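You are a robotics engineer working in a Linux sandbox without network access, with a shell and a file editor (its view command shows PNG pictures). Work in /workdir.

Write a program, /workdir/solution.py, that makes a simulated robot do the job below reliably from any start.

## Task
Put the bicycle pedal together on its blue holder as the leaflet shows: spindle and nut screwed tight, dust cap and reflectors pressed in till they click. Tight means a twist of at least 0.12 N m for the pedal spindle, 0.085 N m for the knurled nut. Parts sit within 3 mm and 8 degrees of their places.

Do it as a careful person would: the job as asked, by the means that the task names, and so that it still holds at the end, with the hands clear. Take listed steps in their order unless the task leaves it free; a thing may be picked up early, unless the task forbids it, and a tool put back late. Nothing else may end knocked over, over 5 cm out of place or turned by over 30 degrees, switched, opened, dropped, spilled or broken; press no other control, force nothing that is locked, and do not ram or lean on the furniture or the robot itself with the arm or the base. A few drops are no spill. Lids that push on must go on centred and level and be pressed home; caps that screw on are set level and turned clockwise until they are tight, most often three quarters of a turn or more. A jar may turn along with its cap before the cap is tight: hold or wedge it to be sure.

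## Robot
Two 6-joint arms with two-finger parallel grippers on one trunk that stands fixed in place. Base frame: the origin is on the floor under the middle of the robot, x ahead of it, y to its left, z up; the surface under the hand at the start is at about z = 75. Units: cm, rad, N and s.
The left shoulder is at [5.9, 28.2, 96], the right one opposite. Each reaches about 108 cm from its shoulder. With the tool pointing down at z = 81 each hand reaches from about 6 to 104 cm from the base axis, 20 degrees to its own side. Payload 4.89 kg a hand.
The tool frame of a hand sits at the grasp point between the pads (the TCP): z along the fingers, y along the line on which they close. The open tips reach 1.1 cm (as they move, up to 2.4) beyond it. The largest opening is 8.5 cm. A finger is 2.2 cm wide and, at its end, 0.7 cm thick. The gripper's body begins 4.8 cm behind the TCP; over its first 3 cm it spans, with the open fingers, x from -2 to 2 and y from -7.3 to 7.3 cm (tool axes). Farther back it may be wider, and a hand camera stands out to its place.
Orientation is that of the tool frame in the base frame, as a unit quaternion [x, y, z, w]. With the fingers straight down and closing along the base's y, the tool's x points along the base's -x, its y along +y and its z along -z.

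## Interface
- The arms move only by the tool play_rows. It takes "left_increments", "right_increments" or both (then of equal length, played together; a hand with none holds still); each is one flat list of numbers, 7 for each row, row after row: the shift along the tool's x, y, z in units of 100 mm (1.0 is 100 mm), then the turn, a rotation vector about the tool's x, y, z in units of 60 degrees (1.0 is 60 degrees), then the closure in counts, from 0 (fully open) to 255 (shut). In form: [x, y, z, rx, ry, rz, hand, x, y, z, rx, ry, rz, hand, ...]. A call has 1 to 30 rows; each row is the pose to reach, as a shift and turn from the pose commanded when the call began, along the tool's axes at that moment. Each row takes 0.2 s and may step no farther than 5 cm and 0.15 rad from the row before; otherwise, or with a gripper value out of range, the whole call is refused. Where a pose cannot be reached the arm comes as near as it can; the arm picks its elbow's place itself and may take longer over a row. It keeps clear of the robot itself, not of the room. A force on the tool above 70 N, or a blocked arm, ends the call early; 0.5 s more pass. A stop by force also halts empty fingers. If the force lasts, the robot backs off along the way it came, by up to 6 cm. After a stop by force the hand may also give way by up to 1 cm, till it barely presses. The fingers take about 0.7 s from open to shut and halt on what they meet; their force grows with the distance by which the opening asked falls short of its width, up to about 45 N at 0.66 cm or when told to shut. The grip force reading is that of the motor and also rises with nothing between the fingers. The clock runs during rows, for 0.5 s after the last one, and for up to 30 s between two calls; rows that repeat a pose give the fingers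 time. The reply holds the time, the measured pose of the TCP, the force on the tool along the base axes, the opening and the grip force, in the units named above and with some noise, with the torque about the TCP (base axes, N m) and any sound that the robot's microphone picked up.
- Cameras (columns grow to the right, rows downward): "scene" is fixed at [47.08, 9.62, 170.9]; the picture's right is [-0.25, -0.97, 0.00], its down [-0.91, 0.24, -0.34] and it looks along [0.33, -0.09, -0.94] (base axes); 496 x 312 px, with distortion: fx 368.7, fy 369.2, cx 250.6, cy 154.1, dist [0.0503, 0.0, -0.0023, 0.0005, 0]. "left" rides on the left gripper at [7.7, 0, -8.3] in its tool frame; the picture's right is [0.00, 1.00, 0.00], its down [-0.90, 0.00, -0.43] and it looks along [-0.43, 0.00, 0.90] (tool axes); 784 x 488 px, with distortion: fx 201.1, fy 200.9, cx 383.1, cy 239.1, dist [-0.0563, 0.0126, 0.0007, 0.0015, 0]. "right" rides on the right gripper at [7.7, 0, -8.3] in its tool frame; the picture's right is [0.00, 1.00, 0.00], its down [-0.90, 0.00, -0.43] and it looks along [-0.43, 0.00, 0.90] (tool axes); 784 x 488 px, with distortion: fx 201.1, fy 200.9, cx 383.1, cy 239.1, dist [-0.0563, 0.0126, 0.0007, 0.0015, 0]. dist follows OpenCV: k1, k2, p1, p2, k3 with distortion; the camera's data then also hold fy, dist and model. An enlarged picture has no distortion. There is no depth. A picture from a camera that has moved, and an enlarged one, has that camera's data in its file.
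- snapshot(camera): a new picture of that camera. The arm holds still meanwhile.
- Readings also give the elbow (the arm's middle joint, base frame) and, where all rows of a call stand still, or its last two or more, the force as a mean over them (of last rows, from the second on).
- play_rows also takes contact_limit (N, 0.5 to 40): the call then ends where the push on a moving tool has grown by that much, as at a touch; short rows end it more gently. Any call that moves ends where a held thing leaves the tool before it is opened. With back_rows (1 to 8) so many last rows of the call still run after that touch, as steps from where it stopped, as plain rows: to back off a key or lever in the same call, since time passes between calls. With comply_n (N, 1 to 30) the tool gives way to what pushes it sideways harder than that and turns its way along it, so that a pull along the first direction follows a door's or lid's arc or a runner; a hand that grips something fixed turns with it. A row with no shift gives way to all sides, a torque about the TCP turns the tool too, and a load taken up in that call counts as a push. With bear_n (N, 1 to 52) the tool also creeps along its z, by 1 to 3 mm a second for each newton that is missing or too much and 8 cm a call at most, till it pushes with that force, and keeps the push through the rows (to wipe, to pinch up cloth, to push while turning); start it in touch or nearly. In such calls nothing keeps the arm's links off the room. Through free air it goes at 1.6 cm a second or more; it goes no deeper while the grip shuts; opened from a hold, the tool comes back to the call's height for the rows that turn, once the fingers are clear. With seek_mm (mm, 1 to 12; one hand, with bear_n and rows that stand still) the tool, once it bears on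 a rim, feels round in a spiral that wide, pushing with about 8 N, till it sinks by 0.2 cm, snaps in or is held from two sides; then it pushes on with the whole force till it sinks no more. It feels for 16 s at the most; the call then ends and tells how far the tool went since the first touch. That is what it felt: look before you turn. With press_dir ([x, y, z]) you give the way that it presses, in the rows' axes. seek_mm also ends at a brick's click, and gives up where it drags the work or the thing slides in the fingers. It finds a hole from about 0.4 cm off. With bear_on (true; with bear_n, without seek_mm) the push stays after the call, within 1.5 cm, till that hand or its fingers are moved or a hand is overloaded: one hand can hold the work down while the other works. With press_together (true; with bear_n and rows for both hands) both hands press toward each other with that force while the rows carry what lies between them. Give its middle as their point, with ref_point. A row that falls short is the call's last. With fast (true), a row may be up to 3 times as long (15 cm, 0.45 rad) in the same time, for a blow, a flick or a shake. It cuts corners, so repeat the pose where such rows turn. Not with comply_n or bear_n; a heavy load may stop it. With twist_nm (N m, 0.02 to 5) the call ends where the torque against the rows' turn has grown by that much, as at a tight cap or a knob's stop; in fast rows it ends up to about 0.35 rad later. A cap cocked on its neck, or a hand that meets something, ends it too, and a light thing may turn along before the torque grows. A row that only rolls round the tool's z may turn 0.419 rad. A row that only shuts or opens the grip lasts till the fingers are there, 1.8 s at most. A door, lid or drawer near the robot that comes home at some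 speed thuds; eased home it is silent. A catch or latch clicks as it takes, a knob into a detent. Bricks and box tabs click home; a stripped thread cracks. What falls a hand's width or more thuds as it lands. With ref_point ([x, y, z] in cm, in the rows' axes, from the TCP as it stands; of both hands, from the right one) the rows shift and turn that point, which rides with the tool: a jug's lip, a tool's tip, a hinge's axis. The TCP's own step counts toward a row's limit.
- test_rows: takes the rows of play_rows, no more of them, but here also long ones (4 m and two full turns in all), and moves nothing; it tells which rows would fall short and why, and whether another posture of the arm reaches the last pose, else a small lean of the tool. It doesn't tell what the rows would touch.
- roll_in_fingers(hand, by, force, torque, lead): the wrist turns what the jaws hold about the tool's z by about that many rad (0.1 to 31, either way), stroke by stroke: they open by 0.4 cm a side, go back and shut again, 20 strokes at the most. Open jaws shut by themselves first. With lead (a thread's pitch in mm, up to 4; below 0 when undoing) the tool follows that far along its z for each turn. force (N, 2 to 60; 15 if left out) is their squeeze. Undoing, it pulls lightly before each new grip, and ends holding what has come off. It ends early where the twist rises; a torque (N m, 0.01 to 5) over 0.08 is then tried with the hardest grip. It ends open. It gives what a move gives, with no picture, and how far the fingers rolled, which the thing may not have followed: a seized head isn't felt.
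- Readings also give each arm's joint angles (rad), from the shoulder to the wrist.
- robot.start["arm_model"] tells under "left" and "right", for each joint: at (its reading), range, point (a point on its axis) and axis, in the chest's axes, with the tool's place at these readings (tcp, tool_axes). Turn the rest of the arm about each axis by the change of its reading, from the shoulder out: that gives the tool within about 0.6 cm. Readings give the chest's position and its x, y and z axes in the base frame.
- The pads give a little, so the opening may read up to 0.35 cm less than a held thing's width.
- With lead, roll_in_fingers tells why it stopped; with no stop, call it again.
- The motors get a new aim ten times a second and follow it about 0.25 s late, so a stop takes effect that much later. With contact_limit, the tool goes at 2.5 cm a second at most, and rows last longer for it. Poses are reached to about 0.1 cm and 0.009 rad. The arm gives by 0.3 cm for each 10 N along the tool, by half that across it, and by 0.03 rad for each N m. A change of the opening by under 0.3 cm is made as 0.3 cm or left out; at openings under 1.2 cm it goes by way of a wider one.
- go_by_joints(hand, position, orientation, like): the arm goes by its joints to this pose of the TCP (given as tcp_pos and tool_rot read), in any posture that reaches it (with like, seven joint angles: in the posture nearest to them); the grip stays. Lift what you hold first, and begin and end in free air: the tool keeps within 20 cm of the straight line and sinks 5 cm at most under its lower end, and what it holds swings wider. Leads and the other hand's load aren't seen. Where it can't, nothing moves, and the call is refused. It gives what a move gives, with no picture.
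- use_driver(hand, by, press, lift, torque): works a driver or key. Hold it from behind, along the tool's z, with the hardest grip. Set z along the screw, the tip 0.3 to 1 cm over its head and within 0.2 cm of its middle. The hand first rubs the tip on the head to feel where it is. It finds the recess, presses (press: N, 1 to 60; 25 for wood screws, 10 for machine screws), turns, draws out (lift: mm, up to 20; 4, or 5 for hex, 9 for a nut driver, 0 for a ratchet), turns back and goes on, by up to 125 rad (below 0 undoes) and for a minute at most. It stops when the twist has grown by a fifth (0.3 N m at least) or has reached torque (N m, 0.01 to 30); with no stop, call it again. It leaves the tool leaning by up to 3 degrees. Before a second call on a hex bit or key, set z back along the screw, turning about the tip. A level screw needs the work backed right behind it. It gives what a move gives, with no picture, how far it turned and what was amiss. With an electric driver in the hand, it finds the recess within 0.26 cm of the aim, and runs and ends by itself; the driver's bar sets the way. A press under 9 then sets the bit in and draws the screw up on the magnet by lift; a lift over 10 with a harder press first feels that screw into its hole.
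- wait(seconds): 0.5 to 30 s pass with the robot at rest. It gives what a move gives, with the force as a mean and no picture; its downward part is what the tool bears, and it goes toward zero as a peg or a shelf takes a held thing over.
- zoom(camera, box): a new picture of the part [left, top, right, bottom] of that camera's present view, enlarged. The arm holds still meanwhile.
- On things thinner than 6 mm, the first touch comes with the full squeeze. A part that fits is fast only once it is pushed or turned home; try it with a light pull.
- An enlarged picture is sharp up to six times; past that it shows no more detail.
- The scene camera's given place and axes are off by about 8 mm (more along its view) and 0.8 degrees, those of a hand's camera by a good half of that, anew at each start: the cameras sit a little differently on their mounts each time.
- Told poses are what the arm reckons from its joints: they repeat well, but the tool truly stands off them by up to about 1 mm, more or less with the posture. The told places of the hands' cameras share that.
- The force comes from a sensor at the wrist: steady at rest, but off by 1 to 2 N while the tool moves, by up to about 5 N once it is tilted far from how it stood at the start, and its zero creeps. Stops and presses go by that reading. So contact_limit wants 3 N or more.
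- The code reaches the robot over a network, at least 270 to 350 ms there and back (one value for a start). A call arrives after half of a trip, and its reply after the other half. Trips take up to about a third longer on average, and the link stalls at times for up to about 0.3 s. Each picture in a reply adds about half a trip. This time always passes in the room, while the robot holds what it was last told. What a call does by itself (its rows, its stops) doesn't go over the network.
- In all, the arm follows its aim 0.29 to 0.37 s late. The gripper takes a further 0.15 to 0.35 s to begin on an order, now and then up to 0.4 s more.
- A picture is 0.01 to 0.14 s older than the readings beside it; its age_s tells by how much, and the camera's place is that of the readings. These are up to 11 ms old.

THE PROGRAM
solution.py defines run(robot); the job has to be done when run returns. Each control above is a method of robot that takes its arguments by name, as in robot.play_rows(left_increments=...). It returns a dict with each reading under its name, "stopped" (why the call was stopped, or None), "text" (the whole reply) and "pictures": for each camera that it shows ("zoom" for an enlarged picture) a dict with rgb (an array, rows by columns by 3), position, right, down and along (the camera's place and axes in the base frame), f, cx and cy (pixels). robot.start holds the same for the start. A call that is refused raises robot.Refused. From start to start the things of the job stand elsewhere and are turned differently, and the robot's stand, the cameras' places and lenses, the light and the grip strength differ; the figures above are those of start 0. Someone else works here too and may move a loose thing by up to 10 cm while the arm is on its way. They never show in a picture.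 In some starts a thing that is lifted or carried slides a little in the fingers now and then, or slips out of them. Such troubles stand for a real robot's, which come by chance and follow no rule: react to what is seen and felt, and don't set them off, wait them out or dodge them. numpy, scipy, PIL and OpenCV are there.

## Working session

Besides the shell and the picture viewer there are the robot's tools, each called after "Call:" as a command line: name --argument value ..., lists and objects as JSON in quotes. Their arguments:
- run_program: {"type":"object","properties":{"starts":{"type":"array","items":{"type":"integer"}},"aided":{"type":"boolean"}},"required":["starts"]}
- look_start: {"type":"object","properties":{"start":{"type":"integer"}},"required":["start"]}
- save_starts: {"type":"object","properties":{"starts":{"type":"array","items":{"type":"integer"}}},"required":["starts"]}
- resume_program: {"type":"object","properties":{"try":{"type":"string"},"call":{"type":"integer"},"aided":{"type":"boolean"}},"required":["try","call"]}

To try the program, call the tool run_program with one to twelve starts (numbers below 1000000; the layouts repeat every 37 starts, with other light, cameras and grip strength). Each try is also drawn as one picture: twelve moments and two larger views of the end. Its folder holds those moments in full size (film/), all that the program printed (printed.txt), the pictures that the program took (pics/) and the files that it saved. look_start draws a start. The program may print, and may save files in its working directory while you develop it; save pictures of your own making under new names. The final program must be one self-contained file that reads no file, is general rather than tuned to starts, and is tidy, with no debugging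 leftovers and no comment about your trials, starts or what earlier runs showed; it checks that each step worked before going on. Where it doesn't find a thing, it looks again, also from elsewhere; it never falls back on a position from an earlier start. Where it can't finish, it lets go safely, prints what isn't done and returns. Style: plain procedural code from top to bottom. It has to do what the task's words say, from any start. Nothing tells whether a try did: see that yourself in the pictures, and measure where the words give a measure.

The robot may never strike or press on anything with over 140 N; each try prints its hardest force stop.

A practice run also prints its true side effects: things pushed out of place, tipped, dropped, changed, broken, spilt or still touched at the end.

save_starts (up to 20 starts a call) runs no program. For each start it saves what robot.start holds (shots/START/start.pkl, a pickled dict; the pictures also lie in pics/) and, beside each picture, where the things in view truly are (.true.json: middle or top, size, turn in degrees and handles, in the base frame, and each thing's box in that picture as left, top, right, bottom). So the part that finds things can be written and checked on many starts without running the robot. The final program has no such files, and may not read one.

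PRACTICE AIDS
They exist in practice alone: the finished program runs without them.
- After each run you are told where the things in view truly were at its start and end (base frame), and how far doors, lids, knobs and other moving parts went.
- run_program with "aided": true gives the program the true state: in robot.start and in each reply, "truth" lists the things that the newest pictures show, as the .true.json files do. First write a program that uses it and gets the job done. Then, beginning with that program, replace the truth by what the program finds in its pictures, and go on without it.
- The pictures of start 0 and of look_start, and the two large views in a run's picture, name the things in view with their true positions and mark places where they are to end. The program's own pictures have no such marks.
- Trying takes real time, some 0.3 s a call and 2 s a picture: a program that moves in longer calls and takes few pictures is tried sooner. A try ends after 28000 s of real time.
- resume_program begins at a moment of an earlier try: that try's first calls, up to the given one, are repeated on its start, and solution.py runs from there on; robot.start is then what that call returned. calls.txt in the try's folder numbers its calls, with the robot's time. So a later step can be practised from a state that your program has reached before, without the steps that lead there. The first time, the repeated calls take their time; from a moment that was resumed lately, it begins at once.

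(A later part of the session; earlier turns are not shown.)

View /workdir/dev/r1.png

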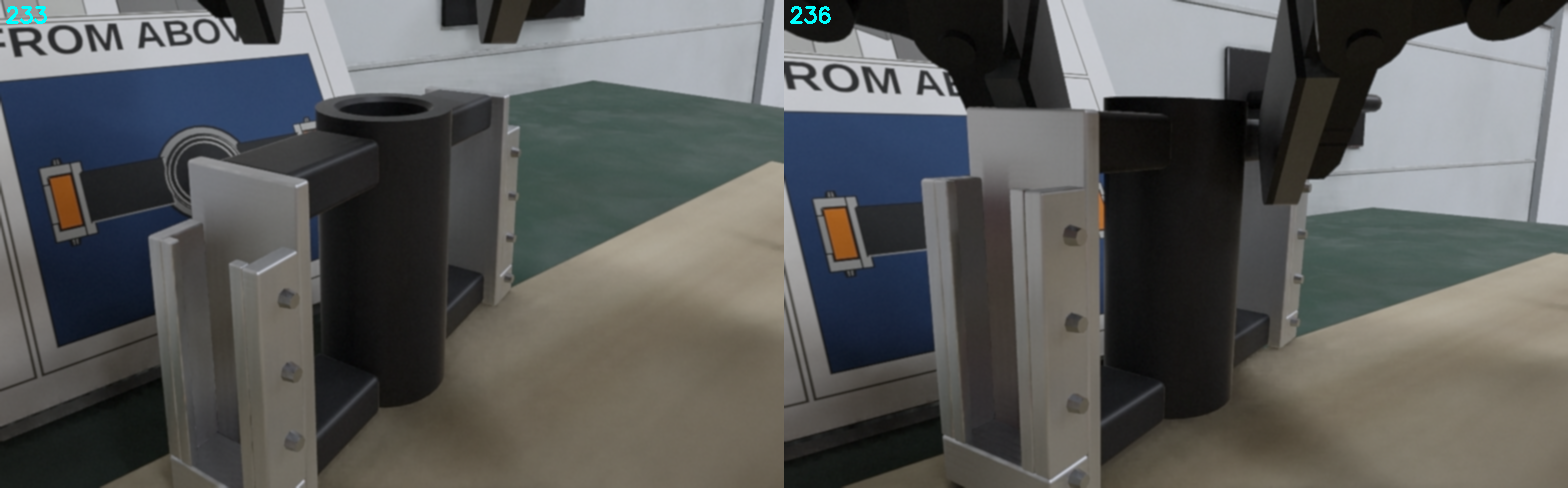

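```bash
cd /workdir; ls; wc -l src/*.py; cat build.sh; cat src/a_base.py
```

```text
__pycache__
build.sh
dd.py
dev
dims.py
ex1.py
ex1_0.pkl
ex1_1.pkl
ex2.py
ex3.py
ex3_0.pkl
ex3_1.pkl
ex4.py
lf.sh
lg.sh
lr.sh
mont.py
off.py
par.sh
pics
pk.py
pl1.py
prof
ref021.pkl
resume.py
resume2.py
runs
shots
solution.py
src
start0
sub.py
t1.py
t10.py
t11.py
t12.py
t13.py
t14.py
t15.py
t16.py
t17.py
t18.py
t19.py
t2.py
t20.py
t21.py
t22.py
t3.py
t4.py
t5.py
t6.py
t7.py
t8.py
t9.py
tab.py
vw.py
   250 src/a_base.py
   363 src/b_plan.py
   442 src/c_vision.py
    51 src/d_move.py
   230 src/e_sight.py
   530 src/f_steps.py
    69 src/x_truth.py
    35 src/z_drops.py
     6 src/z_exp.py
    20 src/z_flip.py
    38 src/z_mix.py
    21 src/z_seek.py
    25 src/z_slip.py
    63 src/z_slip2.py
     1 src/z_survey.py
     9 src/z_tmp.py
  2153 total
#!/bin/bash
cd /workdir/src
F="a_base.py b_plan.py c_vision.py d_move.py e_sight.py f_steps.py"
case $1 in
 dev) cat $F x_truth.py $2 > ../solution.py;;
 final) cat $F | grep -v '#DEV$' > ../solution.py;;
esac
python3 -m py_compile ../solution.py && wc -l ../solution.py
"""Puts the bicycle pedal together on its blue holder. Units: cm, N, N m and degrees."""
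import cv2
import numpy as np
from scipy.ndimage import map_coordinates
from scipy.optimize import least_squares
from scipy.spatial.transform import Rotation


# ---------------------------------------------------------------- the kit

def prism(corners, z0, z1, colour):
    points = np.array([(x, y, z) for x, y in corners for z in (z0, z1)], float)
    return {'corners': np.array(corners, float), 'z': (z0, z1), 'points': points, 'colour': colour}


def block(x0, x1, y0, y1, z0, z1, colour):
    (x0, x1), (y0, y1) = sorted((x0, x1)), sorted((y0, y1))
    return prism([(x0, y0), (x1, y0), (x1, y1), (x0, y1)], z0, z1, colour)


def polygon(radius, sides):
    angles = np.arange(sides) * 2 * np.pi / sides
    return radius * np.c_[np.cos(angles), np.sin(angles)]


def tube(radius, bore, z0, z1, colour):
    return dict(prism(polygon(radius, 16), z0, z1, colour), radius=radius, bore=bore)


def blunt(piece):
    """A piece whose own edges are of no use in pictures."""
    return dict(piece, blunt=True)


def ring_shape(radius, bore, top, band, colour):
    """A ring that mirrors its surroundings, except for a band on each face."""
    return [blunt(tube(radius, bore, 0.02, top - 0.02, 'steel')), tube(*band, top - 0.01, top, colour),
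            tube(*band, 0, 0.01, colour)]


def body_shape():
    shape = [tube(1.385, 1.0, 0, 6.1, 'black')]
    for s in (-1, 1):
        shape += [block(1.2 * s, 3.8 * s, -0.775, 0.775, 0.39, 1.19, 'black'),
                  block(1.2 * s, 3.8 * s, -0.775, 0.775, 4.91, 5.72, 'black'),
                  block(3.8 * s, 4.1 * s, -1.14, 1.14, 0.3, 5.78, 'steel'),
                  block(4.1 * s, 4.92 * s, 0.87, 1.14, 0.3, 4.81, 'steel'),
                  block(4.1 * s, 4.92 * s, -1.14, -0.87, 0.3, 4.81, 'steel'),
                  block(4.1 * s, 4.92 * s, -0.87, 0.87, 0.3, 0.8, 'steel')]
    return shape


PLATE = block(-3.97, 3.97, -5.47, 5.47, 1.88, 1.93, 'blue')
FENCE = [blunt(block(-5.25, 5.25, -3.3, 3.3, 0, 0.9, 'steel')), blunt(block(-2.4, 2.4, -6.75, 6.75, 0, 0.9, 'steel'))]
# Each shape stands on the origin of its own frame, with z up.
SHAPE = {
    'holder': [blunt(block(-3.97, 3.97, -5.47, 5.47, 0, 1.88, 'blue')), PLATE, *FENCE,
               blunt(tube(1.7, 0.65, 1.9, 3.58, 'blue')), tube(1.705, 0, 3.58, 3.6, 'steel')],
    'spindle': [blunt(tube(0.7, 0, 0, 1.2, 'steel')), prism(polygon(1.13, 6), 1.19, 2.37, 'black'),
                tube(0.6, 0, 2.38, 3.4, 'steel'), tube(0.395, 0, 3.41, 9.2, 'steel'),
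                tube(0.385, 0, 9.21, 10.22, 'grey'), tube(0.305, 0, 10.23, 10.45, 'grey')],
    'seal': [tube(1.129, 0.66, 0.01, 0.38, 'red')],
    'large bearing': ring_shape(1.1, 0.62, 0.8, (0.991, 0.76), 'blue'),
    'sleeve': [tube(0.682, 0.43, 0.03, 4.96, 'yellow')],
    'body': body_shape(),
    'small bearing': ring_shape(0.9, 0.42, 0.8, (0.786, 0.563), 'yellow'),
    'nut': ring_shape(0.82, 0.42, 0.87, (0.81, 0.426), 'grey'),
    'cap': [tube(1.28, 1.02, 0, 1.71, 'black'), tube(1.09, 0, 1.72, 1.97, 'black')],
    'reflector': [block(-0.29, 0.29, -0.8, 0.8, 0, 1.35, 'orange'), block(-0.29, 0.29, -0.8, 0.8, 1.35, 4.98, 'orange')],
}
# The pegs and blocks that hold some parts clear of the board, in those parts' frames.
STAND = {
    'spindle': [block(-2, 2, -2, 2, -0.6, 1.18, 'steel')],
    'seal': [tube(0.85, 0, -1.0, -0.01, 'steel'), tube(0.58, 0, 0, 0.5, 'steel')],
    'large bearing': [tube(0.85, 0, -0.8, -0.01, 'steel'), tube(0.52, 0, 0, 0.7, 'steel')],
    'small bearing': [tube(0.62, 0, -0.8, -0.01, 'steel'), tube(0.33, 0, 0, 0.7, 'steel')],
    'nut': [tube(0.62, 0, -0.6, -0.01, 'steel'), tube(0.33, 0, 0, 0.6, 'steel')],
    'reflector': [block(-1.1, 1.1, -2.5, 2.5, -0.4, 1.34, 'steel')],
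}
# The turn after which a shape that is not round looks the same, and the parts whose two ends differ.
SYMMETRY = {'holder': 180, 'body': 180, 'reflector': 180, 'spindle': 60}
ONE_WAY_UP = ('spindle', 'body', 'cap')
PARTS = ('seal', 'large bearing', 'reflector 1', 'reflector 2', 'sleeve', 'small bearing', 'cap', 'spindle', 'body', 'nut')
WIDTH = {'spindle': 0.8, 'seal': 2.2, 'large bearing': 2.2, 'sleeve': 1.4, 'body': 2.8,
         'small bearing': 1.8, 'nut': 1.7, 'cap': 2.6, 'reflector': 0.6}
# Height of each part's foot above the holder's foot once it is home.
SEAT = {'spindle': 2.4, 'seal': 4.8, 'large bearing': 5.2, 'sleeve': 6.0, 'body': 5.3,
        'small bearing': 10.95, 'nut': 11.85, 'cap': 11.4, 'reflector': 6.1}
BOSS_TOP, SPINDLE_TOP, SLOT_OUT, PITCH = 3.6, 12.9, 4.45, 0.125
# The board's half length, half width and thickness, and how far behind its middle the leaflet stands.
TABLE, BOARD, LEAFLET = 75.0, np.array([16.5, 41.0, 1.2]), 18.5
UP = np.array([0.0, 0.0, 1.0])

S = {}


class Trouble(Exception):
    """The job cannot go on."""


def kind(name):
    return name.rstrip(' 12')


def height(name):
    return max(piece['z'][1] for piece in SHAPE[kind(name)])


def spin(degrees, axis=UP):
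    return Rotation.from_rotvec(np.radians(degrees) * np.asarray(axis, float)).as_matrix()


def heading(vector):
    return np.degrees(np.arctan2(vector[1], vector[0]))


def wrap(degrees, period=360):
    return (degrees + period / 2) % period - period / 2


def hull(shape):
    return np.vstack([piece['points'] for piece in shape])


def depth_below(name, Q):
    """How far a part with these axes reaches below its origin."""
    return -(hull(SHAPE[kind(name)]) @ Q[2]).min()


def end_for_end(name, p, Q):
    return p + Q[:, 2] * height(name), Q * [1, -1, -1]


def swung(start, end):
    """The least turn that takes one direction to another."""
    return Rotation.align_vectors([end], [start])[0].as_matrix()


# ---------------------------------------------------------------- moving the arms

SIDE = {'left': 1, 'right': -1}


def call(control, **arguments):
    reply = getattr(S['robot'], control)(**arguments)
    if 'left_tcp_pos' in reply:
        S['reply'] = reply
    S['clicked'] |= 'heard' in reply['text'] and 'snap' in reply['text']
    log_call(control, arguments, reply)  #DEV
    return reply


def tool_axes(az, tilt):
    """Fingers down, leaning by tilt towards the heading az; they close along a level line."""
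    a, t = np.radians(az), np.radians(tilt)
    ca, sa, ct, st = np.cos(a), np.sin(a), np.cos(t), np.sin(t)
    return np.array([[-ca * ct, -sa, ca * st], [-sa * ct, ca, sa * st], [-st, 0, -ct]])


def pose(hand):
    reply = S['reply']
    return np.array(reply[hand + '_tcp_pos'], float), Rotation.from_quat(reply[hand + '_tool_rot']).as_matrix()


def angles(hand):
    R = pose(hand)[1]
    return wrap(heading(R[:, 1]) - 90), np.degrees(np.arctan2(-R[2, 0], -R[2, 2]))


def opening(hand):
    return S['reply'][hand + '_grip_width']


def play(hand, rows, **options):
    """Plays rows of (shift in cm, rotation vector in rad), both in the tool's axes."""
    closure = float(np.clip(255 * (1 - S['gap'][hand] / 8.5), 0, 255))
    flat = [float(v) for shift, turn in rows for v in (*np.divide(shift, 10), *np.multiply(turn, 3 / np.pi), closure)]
    return call('play_rows', **{hand + '_increments': flat}, **options)


def jaws(hand, gap, rows=1):
    S['gap'][hand] = gap
    return play(hand, [(np.zeros(3), np.zeros(3))] * rows)


def go(hand, point, az, tilt, spot=(0, 0, 0), step=4.0, **options):
    """Takes a spot of the tool along a straight line to a point; True if nothing stopped it."""
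    while True:
        p0, R0 = pose(hand)
        az0, tilt0 = angles(hand)
        start = p0 + R0 @ spot
        way = np.asarray(point) - start
        swing = np.hypot(az - az0, tilt - tilt0)
        count = int(max(1, np.ceil((np.linalg.norm(way) + np.radians(swing) * np.linalg.norm(spot)) / step),
                        np.ceil(swing / 7)))
        askew = Rotation.from_matrix(tool_axes(az0, tilt0).T @ R0).as_rotvec()
        count = max(count, int(np.ceil(np.linalg.norm(askew) / 0.02)))
        rows = []
        for share in np.arange(1, min(count, 24) + 1) / count:
            R = tool_axes(az0 + share * (az - az0), tilt0 + share * (tilt - tilt0))
            R = R @ Rotation.from_rotvec((1 - share) * askew).as_matrix()
            rows.append((R0.T @ (start + share * way - R @ spot - p0), Rotation.from_matrix(R0.T @ R).as_rotvec()))
        reply = play(hand, rows, **options)
        if S['held'] is None and 'left the tool' in (reply['stopped'] or ''):
            continue
        if reply['stopped'] or 'out of reach' in reply['text']:
            return False
        if count <= 24:
            return True


def shift(hand, way, step=3.0, **options):
    """Shifts the tool without turning it; True if nothing stopped it."""
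    way = pose(hand)[1].T @ way
    count = int(np.clip(np.ceil(np.linalg.norm(way) / step), 1, 30))
    return not play(hand, [(way * i / count, np.zeros(3)) for i in range(1, count + 1)], **options)['stopped']


def rise(hand, z):
    """Straight up to z. After a push the arm first has to unbend, so this may take two goes."""
    for _ in range(3):
        if z - pose(hand)[0][2] > 0.3:
            shift(hand, UP * (z - pose(hand)[0][2]))


def downward(hand):
    return [float(v) for v in pose(hand)[1].T @ -UP]


def bear(hand, force, rows=8, **options):
    return play(hand, [(np.zeros(3), np.zeros(3))] * rows, bear_n=force, press_dir=downward(hand), **options)


def turn(hand, centre, degrees, lead=0.0, rest=0, step=20, **options):
    """Turns the tool about the upright line through centre; it rises by lead for each turn to the left."""
    p, R = pose(hand)
    axis = R.T @ UP
    count = int(np.ceil(abs(degrees) / (step if axis[2] < -0.9999 else min(step, 8))))
    rows = [(axis * lead * a / 360, axis * np.radians(a)) for a in np.arange(1, count + 1) * degrees / count]
    if 'bear_n' in options:
        options['press_dir'] = downward(hand)
    point = [float(v) for v in R.T @ ([centre[0], centre[1], p[2]] - p)]
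    return play(hand, (rows + rows[-1:] * rest)[:30], ref_point=point, **options)


def twist_on(hand, centre):
    """The twist that the hand feels about the upright line through centre."""
    arm = (pose(hand)[0] - centre) / 100
    force = S['reply'][hand + '_force']
    return S['reply'][hand + '_moment'][2] + arm[0] * force[1] - arm[1] * force[0]
```

```bash
cd /workdir; cat src/b_plan.py
```

```text
# ---------------------------------------------------------------- reach and room

CELL = 0.25
AZIMUTHS = np.arange(-150, 151, 10.0)
TILTS = (0, 3, 6, 10, 15, 20, 25, 30, 35, 40, 45, 50, 55, 60)


def slack(hand, p, R):
    """How much further the arm could stretch in this pose; below 0 it is out of reach."""
    wrist = p - 24.2 * R[:, 2] - [6, 42 * SIDE[hand], 96]
    swing = np.arctan2(wrist[1], wrist[0]) + SIDE[hand] * np.arcsin(13.4 / max(np.hypot(*wrist[:2]), 14))
    across = np.array([-np.sin(swing), np.cos(swing), 0])
    link = np.cross(R[:, 2], across)
    if np.linalg.norm(link) < 0.4:
        return -9.0
    link /= np.linalg.norm(link)
    if abs(np.arctan2(link @ R[:, 1], -link @ R[:, 0])) > 2.95:
        return -9.0
    wrist -= 10 * link
    return 80.8 - np.linalg.norm(wrist - across * (wrist @ across))


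def tip_reach(gap):
    """How far the fingertips reach beyond the TCP at this opening."""
    return np.sqrt(5.7 ** 2 - (gap / 2 - 0.6) ** 2) - 3.3


def tip_spot(gap, tilt):
    """The lowest spot of the fingertips."""
    return np.array([1.0 * (tilt > 0), 0, tip_reach(gap)])


def gripper_shape(gap):
    y, tip = gap / 2, tip_reach(gap)
    shape = [block(-2, 2, -3.8, 3.8, -7.8, -4.8, 'robot'), block(-3.8, 3.8, -3.8, 3.8, -18, -7.8, 'robot'),
             block(-5.4, -3.2, -1.6, 1.6, -12.3, -8.2, 'robot')]
    for s in (-1, 1):
        shape += [block(-1.1, 1.1, y * s, (y + 0.72) * s, tip - 3.75, tip, 'robot'),
                  block(-0.9, 0.9, (y + 0.7) * s, (y + 1.3) * s, tip - 4.7, tip - 0.65, 'robot'),
                  block(-1.8, 1.8, y * s, min(y + 3.6, 7.3) * s, tip - 6.2, tip - 4.3, 'robot'),
                  block(-1.8, 1.8, y * s, min(y + 4.9, 7.3) * s, -5.5, tip - 6.2, 'robot'),
                  block(-2, 2, 3 * s, 7.2 * s, -10, -5.5, 'robot')]
    return shape + [block(3.8, 10, -1.6, 1.6, -12, -8.2, 'robot')]


def gripper_points(gap):
    """Points all over the gripper and its camera, in the tool's frame."""
    key = round(gap, 1)
    if key not in S['hulls']:
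        points = []
        for piece in gripper_shape(key):
            low, high = piece['points'].min(0), piece['points'].max(0)
            spacing = 0.5 if high[2] > 0 else 1.0
            ticks = [np.linspace(a, b, int(np.ceil((b - a) / spacing)) + 1) for a, b in zip(low, high)]
            grid = np.stack(np.meshgrid(*ticks), -1).reshape(-1, 3)
            points.append(grid[((grid == low) | (grid == high)).any(1)])
        S['hulls'][key] = np.vstack(points)
    return S['hulls'][key]


def carrier(name):
    """The frame in which a fitted part keeps its place: the reflectors turn with the body."""
    return (S['holder'][0], placed('body')[1]) if kind(name) == 'reflector' else S['holder']


def placed(name):
    """Where a part is that has been fitted on the holder."""
    p, Q = carrier(name)
    offset, axes = S['fitted'][name]
    return p + Q @ offset, Q @ axes


def stand_of(name, p, Q):
    """The peg or block that a loose part rests on, if it does."""
    raised = name not in S['last seen'] and p[2] > S['holder'][0][2] + 0.22
    return [blunt(piece) for piece in STAND.get(kind(name), []) if raised]


def scenery(without=()):
    """Everything known on the board, as (shape, place, axes); the holder comes first."""
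    things = ([(SHAPE['holder'], *S['holder'])] if S['holder'] else []) + list(S['stands'].values())
    things += [(SHAPE[kind(n)], *placed(n)) for n in S['fitted'] if n not in without]
    return things + [(SHAPE[kind(n)] + stand_of(n, *where), *where) for n, where in S['loose'].items() if n not in without]


def relief(without=()):
    """Height maps of the board and what stands on it, widened by a narrow and by a roomy margin."""
    p, Q = S['holder']
    origin = p[:2] - [45, 70]
    cells = np.stack(np.meshgrid(np.arange(0, 90, CELL), np.arange(0, 140, CELL)), -1) + origin
    local = (cells - p[:2]) @ Q[:2, :2]
    heights = min(S['board'].values(), default=p[2]) - BOARD[2] * (np.abs(local) > BOARD[:2]).any(-1)
    leaflet = np.minimum(p[2] + 2.2 * (local[..., 0] - LEAFLET), p[2] + 27)
    heights = np.maximum(heights, leaflet).astype(np.float32)
    for shape, place, axes in scenery(without):
        for piece in shape:
            corners = piece['points'] @ axes.T + place
            mask = np.zeros(heights.shape, np.uint8)
            cv2.fillConvexPoly(mask, cv2.convexHull(np.rint((corners[:, :2] - origin) / CELL).astype(np.int32)), 1)
            heights[mask > 0] = np.maximum(heights[mask > 0], corners[:, 2].max())
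    discs = [cv2.getStructuringElement(cv2.MORPH_ELLIPSE, (n, n)) for n in (3, 9)]
    return origin, [cv2.dilate(heights, disc) for disc in discs]


def headroom(land, points):
    """How far some points lie above the narrow and above the roomy height map."""
    origin, maps = land
    column, row = np.clip(np.rint((points[:, :2] - origin) / CELL).astype(int), 0, np.array(maps[0].shape[::-1]) - 1).T
    return [points[:, 2] - heights[row, column] for heights in maps]


def crowding(land, p, R, gap):
    """0 where the gripper can come straight down to this pose with room to spare, more if it is tight."""
    narrow, roomy = headroom(land, gripper_points(gap) @ R.T + p)
    upper = gripper_points(gap)[:, 2] < -1.5
    if (narrow - 0.15 * upper).min() < -0.05:
        return np.inf
    return 12.0 * ((roomy - 0.8 * upper).min() < 0.1)


def elbow_room(place, without=()):
    """How far a place is from the nearest thing on the board."""
    taken = np.vstack([hull(shape) @ Q.T + p for shape, p, Q in scenery(without)])
    return np.linalg.norm((taken - place)[:, :2], axis=1).min()


def reach_below(R, load=None):
    """How far the gripper and its load, given as (name, foot, axes) in the tool's frame, reach below the TCP."""
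    name, foot, axes = load or (None, None, None)
    return max(-(gripper_points(3.0) @ R[2]).min(), depth_below(name, R @ axes) - R[2] @ foot if load else 0)


def travel_height(R, load=None):
    """TCP height at which the gripper and its load pass over everything, also over parts that are not mapped."""
    load = load or S['held'] and S['held'][1:]
    carried = [load[0]] if load else []
    tops = [(hull(shape) @ Q[2]).max() + p[2] for shape, p, Q in scenery(carried)]
    if set(PARTS) - {*S['loose'], *S['fitted'], *carried}:
        tops.append(TABLE + BOARD[2] + 12)
    return max(tops) + 1.2 + reach_below(R, load)


def pose_cost(hand, land, p, R, gap, z_high):
    """What it costs to come down from z_high to this pose; infinite if that cannot be done."""
    spare = min(slack(hand, p, R), slack(hand, np.r_[p[:2], max(z_high, p[2])], R) + 0.3)
    if spare < 0:
        return np.inf
    return 4 * max(0.0, 1.2 - spare) + crowding(land, p, R, gap)


def best_stance(point, spot, gap, tilts, azimuths=AZIMUTHS, without=(), hands=SIDE):
    """The hand and lean with which a spot of the tool is best brought to a point."""
    land, best = relief(without), (np.inf,)
    for tilt in tilts:
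        z_high = travel_height(tool_axes(0, tilt))
        for hand in hands:
            for az in azimuths:
                cost = abs(tilt - tilts[0]) + 0.02 * abs(az) + 2 * (hand != S['busy'])
                if cost < best[0]:
                    R = tool_axes(az, tilt)
                    cost += pose_cost(hand, land, point - R @ spot(tilt), R, gap, z_high)
                    best = min(best, (cost, hand, az, tilt), key=lambda option: option[0])
    return best[1:] if np.isfinite(best[0]) else None


# For each part: how far from its foot it is taken when it stands and when it has fallen, that point's place
# along the fingers, and the least lean with which the spindle's tip stays clear of the palm.
GRASP = {'spindle': ([9.0], [6.5, 8.5, 4.8], 0.9, 0), 'seal': ([0.2, 0.36], [0.2], 1.9, 0),
         'large bearing': ([0.4, 0.6], [0.4], 1.9, 20), 'sleeve': ([4.0], [3.6, 2.5], 1.2, 0),
         'body': ([5.1], [3.05], 1.4, 0), 'small bearing': ([0.45, 0.6], [0.4], 2.0, 0), 'nut': ([0.6], [0.45], 2.0, 0),
         'cap': ([1.25], [1.0], 1.8, 0), 'reflector': ([4.3], [4.2], 1.8, 0)}
# Height of the foot at which the hand lets a part go, where that is above its seat.
LET_GO = {'spindle': 3.1, 'small bearing': 12.0, 'nut': 12.5, 'reflector': 7.8}


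def let_go_height(name, tilt):
    """An upright hand cannot take the seal all the way down, as the spindle's tip meets its palm."""
    return 6.4 if name == 'seal' and abs(tilt) < 22 else LET_GO.get(kind(name), SEAT[kind(name)])


def goal_of(name):
    """Where a part belongs."""
    p, Q = S['holder']
    if kind(name) != 'reflector':
        return p + UP * SEAT[name], Q @ spin(90)
    hub, Q = placed('body')
    return np.r_[hub[:2], p[2] + SEAT['reflector']] + Q[:, 0] * SLOT_OUT * S['slots'][0], Q


def lean_for(axes):
    """The tool's lean at which a part with these axes in the tool's frame is upright."""
    return np.degrees(np.arctan2(-axes[0, 2], -axes[2, 2]))


def gripped(name, axes):
    """What the closing jaws make of a part with these axes in the tool's frame: (its new axes, its width)."""
    if kind(name) == 'reflector':
        face = np.abs(axes[1, :2]).argmax()
        return swung(axes[:, face] * np.sign(axes[1, face]), [0, 1, 0]) @ axes, (0.6, 1.6)[face]
    return swung([1e-9, 1, 0] - axes[:, 2] * axes[1, 2], [0, 1, 0]) @ axes, WIDTH[name]


def arrival(hand, load, gap, land):
    """The best way, as (cost, az, tilt), to set a load on its place."""
    name, foot, axes = load
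    tilt = lean_for(axes)
    if not GRASP[kind(name)][3] - 4 < abs(tilt) < 61:
        return np.inf, 0, 0
    p, Q = goal_of(name)
    p[2] = S['holder'][0][2] + let_go_height(name, tilt)
    level = tool_axes(0, tilt)
    z_high = travel_height(level, load)
    ends = {} if kind(name) == 'reflector' else dict.fromkeys(AZIMUTHS, 15 * (name == 'body'))
    if kind(name) in ('body', 'reflector'):
        ends.update(dict.fromkeys(wrap(heading(Q[:, 0]) - heading(level @ axes[:, 0]) + np.array([0, 180])), 0))
    costs = {}
    for az, extra in ends.items():
        R = tool_axes(az, tilt)
        costs[az] = pose_cost(hand, land, p - R @ foot, R, gap, z_high) + 0.02 * abs(az) + extra if abs(az) <= 150 else np.inf
    if name in ('spindle', 'large bearing', 'small bearing', 'nut'):
        costs = {az: max(costs.get(az - a, np.inf) for a in range(0, 61, 10)) for az in costs}
    az = min(costs, key=costs.get)
    drops = let_go_height(name, tilt) > let_go_height(name, 45)
    return costs[az] + 2 * max(0, abs(tilt) - 45) + 90 * drops, az, tilt


def stopover(axes):
    """The (cost, tilt) of setting a load down to take it anew: upright if that can be done, else on its side."""
    ways = [(cost, wrap(lean_for(axes) + a)) for cost, a in ((150, 0), (220, 90), (220, -90), (300, 180))]
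    return min(way for way in ways if abs(way[1]) < 46)


def tower_relief(name):
    """The height maps for fitting a part; what it is threaded onto or slid into is left out."""
    close = {'nut': ['spindle', 'small bearing'], 'cap': ['spindle', 'nut'], 'small bearing': ['spindle'],
             'reflector': ['body']}
    return relief([name, *close.get(kind(name), S['fitted'])])


def approaches(name, Q):
    """Headings from which the jaws can take a part, as (cost, az, how far they turn it in closing, least gap)."""
    square = [heading(axis) + a for axis in Q.T if abs(axis[2]) < 0.999 for a in (0, 90, 180, 270)]
    for az in {round(wrap(az), 3) for az in [*AZIMUTHS, *square] if abs(wrap(az)) <= 150}:
        axes = tool_axes(az, 0).T @ Q
        aligned, width = gripped(name, axes)
        skew = Rotation.from_matrix(aligned @ axes.T).magnitude()
        cost = 0.02 * abs(az) + 150 * skew + 30 * (width > WIDTH[kind(name)])
        if name == 'body':
            across = np.degrees(np.arccos(min(1, abs(axes[1, 1]))))
            through_windows = across > 70 and abs(Q[2, 2]) < 0.8
            cost += np.inf if skew > 0.2 else 0 if through_windows else 0.2 * across if across < 31 else np.inf
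        if skew < 0.72 and np.isfinite(cost):
            yield cost, az, skew, width / np.cos(skew) + min(2.2, height(name)) * np.tan(skew)


def low_spots(name, tilt):
    """Spots towards the pads' lowest corner for a part that lies low, as (cost, spot); short parts must stay farther in."""
    farthest = 0.9 if height(name) > 4 else 0.55
    return [(55 - 40 * inset, np.array([np.clip(tilt / 25, -1, 1) * min(1.1 - inset, farthest), 0, 2.38 - inset]))
            for inset in ((0.4,) if name == 'body' else (0.8, 0.55, 0.4, 0.2))]


def grasps(name):
    """Ways to take a part, cheapest first: (cost, whether it is then held true, its pose, up, az, tilt, spot, gap)."""
    p, Q = S['loose'][name]
    upright, level = Q[2, 2] > 0.999, settled(S['busy'], name, p, Q) is not None
    standing_ups, fallen_ups, along, _ = GRASP[kind(name)]
    ends = [(p, Q), end_for_end(name, p, Q)][:1 + (Q[2, 2] < 0.9 and name not in ONE_WAY_UP)]
    ends = [end for end in ends if end[1][:, 2] @ S['top end'].get(name, np.zeros(3)) > -0.5] or ends
    ways = []
    for where in ends:
        for cost, az, skew, gap in approaches(name, where[1]):
            for tilt in TILTS + (-15, -30, -40, -45, -50, -60) * (not upright):
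                failures = sum(abs(wrap(az - a)) < 25 and abs(tilt - t) < 12 for a, t in S['failed'])
                spots = [(0, np.array([0, 0, along]))] * int(upright) + low_spots(name, tilt)
                ways += [(cost + abs(tilt) + 60 * failures + extra + 20 * i + 8 * j, level and skew < 0.02, where,
                          up, az, tilt, spot, gap + spare)
                         for extra, spot in spots for i, up in enumerate(standing_ups if upright else fallen_ups)
                         for j, spare in enumerate((1.2, 0.6))]
    return sorted(ways, key=lambda way: way[0])


def plan_carry(name):
    """Chooses the hand and the grasp with which a part is best brought to its place, if need be with a stopover."""
    here, there = relief([name]), tower_relief(name)
    best, arrivals = (np.inf, None), {}
    for cost, true, (p, Q), up, az, tilt, spot, gap in grasps(name):
        if cost >= best[0]:
            break
        R = tool_axes(az, tilt)
        tcp = p + Q[:, 2] * up - R @ spot
        load = name, R.T @ (p - tcp), R.T @ Q
        for hand in [hand for hand in SIDE if slack(hand, tcp, R) > 0]:
            total = cost + 2 * (hand != S['busy']) + pose_cost(hand, here, tcp, R, gap, travel_height(R, load))
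            key = hand, *np.round([gap, lean_for(load[2]), *load[1], *load[2][:, 0] * (kind(name) in ('body', 'reflector'))], 2)
            if total < best[0] and true and key not in arrivals:
                arrivals[key] = arrival(hand, load, gap, there)[0]
            onward = min(arrivals.get(key, np.inf) if true else np.inf, stopover(load[2])[0])
            if total + onward < best[0]:
                best = total + onward, (hand, onward < 150, (p, Q), up, az, tilt, spot, gap)
    return best[1]


def plan_stopover(hand, load, gap):
    """The (TCP, az, tilt) at which a load is just above a free place on the near edge of the board, or None."""
    name, foot, axes = load
    p, Q = S['holder']
    land, tilt, best = relief(), stopover(axes)[1], (np.inf, None)
    places = [(0.2 * abs(y), p + Q @ [-11, y, 0]) for y in range(-32, 33, 2)]
    places = [(cost + 8 * max(0, 9 - elbow_room(place)), place) for cost, place in places]
    below, z_high = reach_below(tool_axes(0, tilt), load), travel_height(tool_axes(0, tilt), load)
    for cost, place in places:
        for az in AZIMUTHS:
            R = tool_axes(az, tilt)
            tcp = np.r_[(place - R @ (foot + axes[:, 2] * height(name) / 2))[:2], place[2] + below + 0.5]
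            total = cost + 0.3 * abs(abs(az) - 90)
            if total < best[0]:
                total += pose_cost(hand, land, tcp, R, gap, z_high)
                best = min(best, (total, (tcp, az, tilt)), key=lambda way: way[0])
    return best[1]


def plan_drag(name):
    """How the shut fingertips can best drag a part into the open: (hand, point, way, az, tilt), or None."""
    p, Q = S['loose'][name]
    land, best = relief([name]), (np.inf, None)
    corners = hull(SHAPE[kind(name)]) @ Q.T + p
    bulk = np.vstack([corners + share * (corners.mean(0) - corners) for share in (0, 0.3, 0.6)])
    shares = np.linspace(0, 1, 13)
    for cost, along in ((0, 0.5), (15, 0.2), (15, 0.8)):
        point = p + Q[:, 2] * along * height(name) + 0.3 * UP
        stance = best_stance(point, lambda tilt: tip_spot(0, tilt), 0, TILTS, without=[name])
        for way in np.c_[polygon(6, 24), np.zeros(24)] if stance else ():
            hand, az, tilt = stance
            R = tool_axes(az, tilt)
            above = [headroom(land, bulk + share * way)[0].min() for share in shares]
            end = (point + way - S['holder'][0]) @ S['holder'][1]
            if min(above) > min(above[0], -0.3) - 0.1 and above[-1] > -0.3 and (np.abs(end[:2]) < BOARD[:2] - 3).all():
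                tcps = point + np.outer(shares, way) - R @ tip_spot(0, tilt)
                total = max(pose_cost(hand, land, tcp, R, 0, travel_height(R)) for tcp in tcps)
                total += cost + 2 * end[0] - 8 * min(elbow_room(point + way, [name]), 6)
                best = min(best, (total, (hand, point, way, az, tilt)), key=lambda option: option[0])
    return best[1]


def plan_strokes(point, spot, gap, tilts, without):
    """The hand, the lean and the widest sweep of headings for turning something about an upright line."""
    land, best = relief(without), (-np.inf, None)
    for hand in SIDE:
        for tilt in tilts:
            run = []
            for az in AZIMUTHS:
                R = tool_axes(az, tilt)
                p = point - R @ spot(tilt)
                free = np.isfinite(pose_cost(hand, land, p, R, gap, p[2] + 2))
                run = run + [az] if free else []
                if len(run) > 3:
                    worth = min(len(run), 25) - 0.2 * tilt + 2 * (hand == S['busy'])
                    if worth > best[0]:
                        best = worth, (hand, tilt, run[-1], run[max(0, len(run) - 25)])
    return best[1]
```

```bash
cd /workdir; cat src/d_move.py src/e_sight.py
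```

```text
# ---------------------------------------------------------------- getting about

def in_reach(hand, stops):
    """Whether the arm can follow straight lines through these (TCP, az, tilt)."""
    for (p0, az0, tilt0), (p1, az1, tilt1) in zip(stops, stops[1:]):
        for share in np.linspace(0.1, 0.9, 9):
            R = tool_axes(az0 + share * (az1 - az0), tilt0 + share * (tilt1 - tilt0))
            if slack(hand, p0 + share * (p1 - p0), R) < -0.3:
                return False
    return True


def travel(hand, tcp, az, tilt):
    """Goes up, across over everything and stays above tcp; True if it got there."""
    z_end = max(tcp[2], travel_height(tool_axes(az, tilt)))
    load_swings = S['held'] is not None and abs(tilt - angles(hand)[1]) > 20
    rise(hand, max(travel_height(pose(hand)[1]), (z_end + 1.5) * load_swings))
    start, end = (pose(hand)[0], *angles(hand)), (np.r_[tcp[:2], z_end], az, tilt)
    stops = [start, end]
    for inward in range(4, 30, 4):
        if in_reach(hand, stops):
            break
        stops = [start]
        for p, a, t in (start, end):
            out = (p - [6, 42 * SIDE[hand], 0]) * [1, 1, 0]
            stops.append((p - inward * out / np.linalg.norm(out), a, t))
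        stops.append(end)
    return all(go(hand, *stop) for stop in stops[1:])


def park(hand):
    if np.linalg.norm(pose(hand)[0][:2] - [45, 48 * SIDE[hand]]) > 3:
        travel(hand, np.array([45, 48 * SIDE[hand], 100]), 0, 10)


def take_over(hand):
    """Only one hand at a time works over the board."""
    park('left' if hand == 'right' else 'right')
    S['busy'] = hand


def stand_over(hand, point, az, tilt, spot, gap, above):
    """Brings a spot of the empty tool to a little above a point."""
    take_over(hand)
    rise(hand, travel_height(pose(hand)[1]))
    S['gap'][hand] = gap
    point = point + UP * above
    return (travel(hand, point - tool_axes(az, tilt) @ spot, az, tilt)
            and go(hand, point, az, tilt, spot, step=2.5))


# ---------------------------------------------------------------- looking about

# Views of the holder that pin down a camera: (az, tilt, the holder's place along the tool's x and z).
SURVEY = ((100, 0, 4, 10), (100, 0, 4, 4), (60, 50, 10, 4), (60, 50, 10, 20), (0, 0, 10, 20),
          (-80, 50, 10, 4), (-100, 0, 4, 4), (-120, 50, 10, 20))


def drawn_in(hand, tcp, R):
    """The place nearest to tcp, on the way to the shoulder, that the arm reaches with ease."""
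    inward = ([6, 42 * SIDE[hand], 0] - tcp) * [1, 1, 0]
    places = [tcp + k * inward / np.linalg.norm(inward) for k in range(30)]
    return next((p for p in places if slack(hand, p, R) > 0.5), places[-1])


def overlook(hand, point, az, radius):
    """A picture of the surroundings of a point from well above."""
    take_over(hand)
    rise(hand, travel_height(pose(hand)[1]))
    S['gap'][hand] = 0
    R = tool_axes(az, 20)
    travel(hand, drawn_in(hand, point + spin(az) @ [-13.5, 0, 29] - R @ LENS, R), az, 20)
    return look(hand, point, radius)


def find_holder():
    for hand, y in (('right', -5), ('left', 10), ('right', -30), ('left', 30)):
        middle = np.array([80, y, TABLE + BOARD[2]])
        view = overlook(hand, middle, 0, 26)
        found = [(0, None)]
        for _, sighted in leads(view, 'holder', (middle, np.eye(3)), (25, 40)):
            for yaw in range(0, 180, 30):
                (where,), score = fit([view], [(SHAPE['holder'], sighted - 2 * UP, spin(yaw))], [], sighted,
                                      (2.5, 2.5, 2.5, 0, 0, 16))
                found.append((score, where))
        score, where = max(found, key=lambda option: option[0])
        note('holder', len(found), round(score, 2), where and where[0])  #DEV
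        if score > MARK['holder'][2]:
            S['holder'] = where[0], spin(wrap(heading(where[1][:, 0]), 180))
            return
    raise Trouble('the blue holder cannot be found')


def gauge(hand):
    """Looks at the holder from all round to learn how the hand's camera sits."""
    views, land = [], relief()
    for az, tilt, x, z in SURVEY:
        R, target = tool_axes(az * SIDE[hand], tilt), S['holder'][0] + 3 * UP
        tcp = target - R @ [x, 0, z]
        tcp = drawn_in(hand, np.r_[tcp[:2], max(tcp[2], travel_height(R))], R)
        across, down, depth = (target - tcp - R @ LENS) @ R @ LENS_AXES
        clear = -0.85 < down / depth < (0.08 if abs(across / depth) < 0.6 else 0.4) and abs(across / depth) < 1.1
        if clear and crowding(land, tcp, R, 0) == 0 and travel(hand, tcp, az * SIDE[hand], tilt):
            views.append(look(hand, target - UP, 8))
    return calibrate(hand, views)


def survey():
    """Finds the holder and every part."""
    find_holder()
    views = []
    for hand in ('right', 'left'):
        for y in (9, 29):
            p, Q = S['holder']
            views.append(overlook(hand, p + Q @ [-3.5, y * SIDE[hand], 0], 0, 16.5))
        if not (gauge(hand) or gauge(hand)):
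            raise Trouble(f'the {hand} camera does not see the holder clearly')
    for name in PARTS:
        hunt(views, name)
    for name in PARTS:
        if name not in S['loose']:
            search(name)


def hand_for(point):
    return S['busy'] if point[1] * SIDE[S['busy']] > -12 else 'left' if point[1] > 0 else 'right'


def search(name):
    """Looks for a part: where it was last seen, all over the board, from other sides, then on the table around."""
    p, Q = S['holder']
    last = np.r_[S['last seen'].setdefault(name, p)[:2], p[2]]
    spots = sorted((p + Q @ [-3.5, y, 0] for y in (-29, -9, 9, 29)), key=lambda spot: np.linalg.norm(spot - last))
    rounds = [[(last, 0)] + [(spot, 0) for spot in spots] + [(spot - 16 * Q[:, 0], 0) for spot in spots],
              [(spot + 5 * Q[:, 0], az) for az in (70, -70) for spot in spots],
              [(p + Q @ [x, y, 0], 0) for x, y in ((-10, 55), (-36, 30), (-36, 5), (-36, -25), (-10, -55))]]
    for stations, patience, strictness in zip(rounds, (2, 4, 2), (1.0, 0.75, 1.0)):
        examined = []
        for point, az in stations:
            for _, sighted in leads(overlook(hand_for(point), point, az, 16), name, (point, Q), (18, 18)):
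                tried = [spot for other, spot in S['mistakes'] if other == name] + examined * patience
                if sum(np.linalg.norm((spot - sighted)[:2]) < 2.5 for spot in tried) < patience:
                    examined.append(sighted)
                    if examine(name, sighted, strictness * MARK[kind(name)][3]):
                        return
    raise Trouble(f'the {name} is nowhere to be seen where a hand could take it')


def examine(name, sighted, least):
    """Looks at a patch of colour from three sides; if the part scores enough there, maps how it lies and gives True."""
    hand, radius = hand_for(sighted), max(6, 1.1 * height(name))
    point = np.r_[sighted[:2], S['board'][hand]]
    views = [overlook(hand, point + UP, 0, radius)]
    patches = [patch for _, patch in leads(views[0], name, (point, np.eye(3)), (5, 5))]
    if not patches:
        return False
    sighted = min(patches, key=lambda patch: np.linalg.norm(patch - sighted) > 3)
    views += [overlook(hand, np.r_[sighted[:2], point[2] + 1], az, radius) for az in (70, -70)]
    score, p, Q = make_out(views, name, sighted)
    note_examine(name, score, p, Q)  #DEV
    if score < least or before_back_edge(p + Q[:, 2] * height(name) / 2) < 1:
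        return False
    if Q[2, 2] < 0 and name not in ONE_WAY_UP:
        p, Q = end_for_end(name, p, Q)
    S['loose'][name] = settled(hand, name, p - 0.1 * UP, Q) or (p - 0.1 * UP, Q)
    return True


def close_look(hand, name, p, Q):
    return look(hand, p + Q[:, 2] * 0.55 * height(name), {'spindle': 6.5, 'body': 5.0}.get(name, max(2.4, 0.7 * height(name))))


def sight(hand, name, where, reach):
    """Measures a loose part from close by; None if it is not within reach of where it was."""
    p, Q = where
    view = close_look(hand, name, p, Q)
    heights = [(S['board'][hand] + z, trust) for z, trust in standing_heights(name)]
    if name in S['last seen']:
        heights = [((settled(hand, name, p, Q) or where)[0][2], 1.0)]
    fits = [(trust, *size_up(view, name, p + Q[:, 2] * MARK[kind(name)][1], z, Q, reach)) for z, trust in heights]
    _, score, p, Q = max(fits, key=lambda option: option[0] * option[1])
    if name in ('seal', 'large bearing') and score > 0.7:
        shape = SHAPE[name] + stand_of(name, p, Q)
        ((by_size, _),), _ = fit([view], [(shape, p, Q)], [], p, (0.02, 0.02, 0.02, 0, 0, 0))
        p = p + 0.5 * (by_size - p) * (abs(by_size[2] - p[2]) < 0.2)
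    note_sight(hand, name, score, p, Q)  #DEV
    return (p, Q) if score > 0.9 * MARK[kind(name)][3] else None


def sight_held(suspect):
    """Checks how the held part sits between the fingers, and takes note if it has slid down or across.

    A shift across shows poorly on flat parts and at a low angle; there it counts only if one is suspected.
    """
    hand, name, foot, axes = S['held']
    (tcp, R), (az, tilt), things = pose(hand), angles(hand), in_hand()
    view = close_look(hand, name, *things[0][1:])
    (down, down_score), (across, score) = (fit([view], things, scenery(), tcp + R @ [0, 0, 1.5], leeway, spin(az))
                                           for leeway in ((0.02, 0.02, 0.6, 0, 0, 0), (0.3, 0.02, 0, 0, 0, 0)))
    note_held(score, R.T @ (across[0][0] - things[0][1]))  #DEV
    note('   down', round(down_score, 2), round(down[0][0][2] - things[0][1][2], 2))  #DEV
    if down_score > max(score, 0.2) and abs(down[0][0][2] - things[0][1][2]) > 0.25 + 0.2 * (kind(name) == 'reflector'):
        S['held'] = hand, name, R.T @ (down[0][0] - tcp), axes
    elif score > 0.2 and (suspect or tilt < 33 and kind(name) not in ('body', 'reflector')):
        S['held'] = hand, name, R.T @ (across[0][0] - tcp), axes


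def in_hand():
    """The held part as a thing in the room, if there is one."""
    if S['held'] is None:
        return []
    hand, name, foot, axes = S['held']
    tcp, R = pose(hand)
    return [(SHAPE[kind(name)], tcp + R @ foot, R @ axes)]


def sight_fitted(view, name, seeds, leeway, least):
    """Finds how a part on the tower is turned and how high it sits; True if it shows with at least this score."""
    start, Q = placed(name)
    riders = [n for n in S['fitted'] if name == 'body' and kind(n) == 'reflector']
    others = scenery([name] + riders) + in_hand()
    ((p, Q),), score = max((fit([view], [(SHAPE[kind(name)], start, spin(yaw) @ Q)], others, start + UP * height(name) / 2, leeway)
                            for yaw in seeds), key=lambda option: option[1])
    note('fitted', name, round(score, 2), p - S['holder'][0], round(heading(Q[:, 0]), 1), brief(true_of(name, p)))  #DEV
    z = p[2] - S['holder'][0][2]
    only_the_bearing = name == 'nut' and z < SEAT[name] - 0.1
    if score < least or only_the_bearing or np.linalg.norm((p - start)[:2]) > 0.7:
        return False
    S['fitted'][name] = np.r_[S['fitted'][name][0][:2], max(z, SEAT[kind(name)])], carrier(name)[1].T @ Q
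    return True


def sight_tower(hand):
    """Measures the holder again as this hand sees it, and the body's turn on it; True if they were seen."""
    p, Q = S['holder'] = np.r_[S['holder'][0][:2], S['board'][hand]], S['holder'][1]
    view = look(hand, p + UP * (6 if 'body' in S['fitted'] else 2.5), 7.5)
    others = scenery()[1:] + in_hand()
    (where,), score = fit([view], [(SHAPE['holder'], p, Q)], others, p + 2 * UP, (0.4, 0.4, 0, 0, 0, 3))
    note('tower', hand, round(score, 2), where[0], round(heading(where[1][:, 0]), 1), true_brief('holder'))  #DEV
    if score > 0.4:
        S['holder'] = where
    if 'body' in S['fitted']:
        leeway = (0.02, 0.02, 0, 0, 0, 15)
        return sight_fitted(view, 'body', [0], leeway, 0.4) or sight_fitted(view, 'body', range(0, 180, 20), leeway, 0.3)
    return score > 0.4


def sight_hexagon(hand):
    view = look(hand, placed('spindle')[0] + 1.8 * UP, 2.8)
    return sight_fitted(view, 'spindle', (0, 20, 40), (0, 0, 0.6, 0, 0, 11), 0.3)


def view_tower():
    """Looks down on the tower from close above it."""
    point, spot = S['holder'][0] + 17 * UP, np.array([0, 0, 4.0])
    stance = best_stance(point, lambda tilt: spot, 6.0, (15, 20, 25, 30, 35))
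    if stance is None:
        raise Trouble('no hand can look at the pedal')
    hand, az, tilt = stance
    stand_over(hand, point, az, tilt, spot, 6.0, 0)
    return sight_tower(hand)


def on_tower(name, Q):
    """Looks whether a part sits on its place or a little above it, turned about as these axes are."""
    hand = S['busy']
    rise(hand, travel_height(pose(hand)[1]))
    p = goal_of(name)[0]
    holder, axes = carrier(name)
    S['fitted'][name] = axes.T @ (p + 0.9 * UP - holder), axes.T @ Q
    for again in (np.linalg.norm((pose(hand)[0] - p)[:2]) > 5, True):
        if again:
            view_tower()
        view = close_look(S['busy'], name, *placed(name))
        seeds = {'spindle': (0, 20, 40), 'body': (0, 20, -20)}.get(name, [0])
        if sight_fitted(view, name, seeds, (0.1, 0.1, 1.2, 0, 0, 11 * (len(seeds) > 1)), MARK[kind(name)][4]):
            return True
    del S['fitted'][name]
    return False
```

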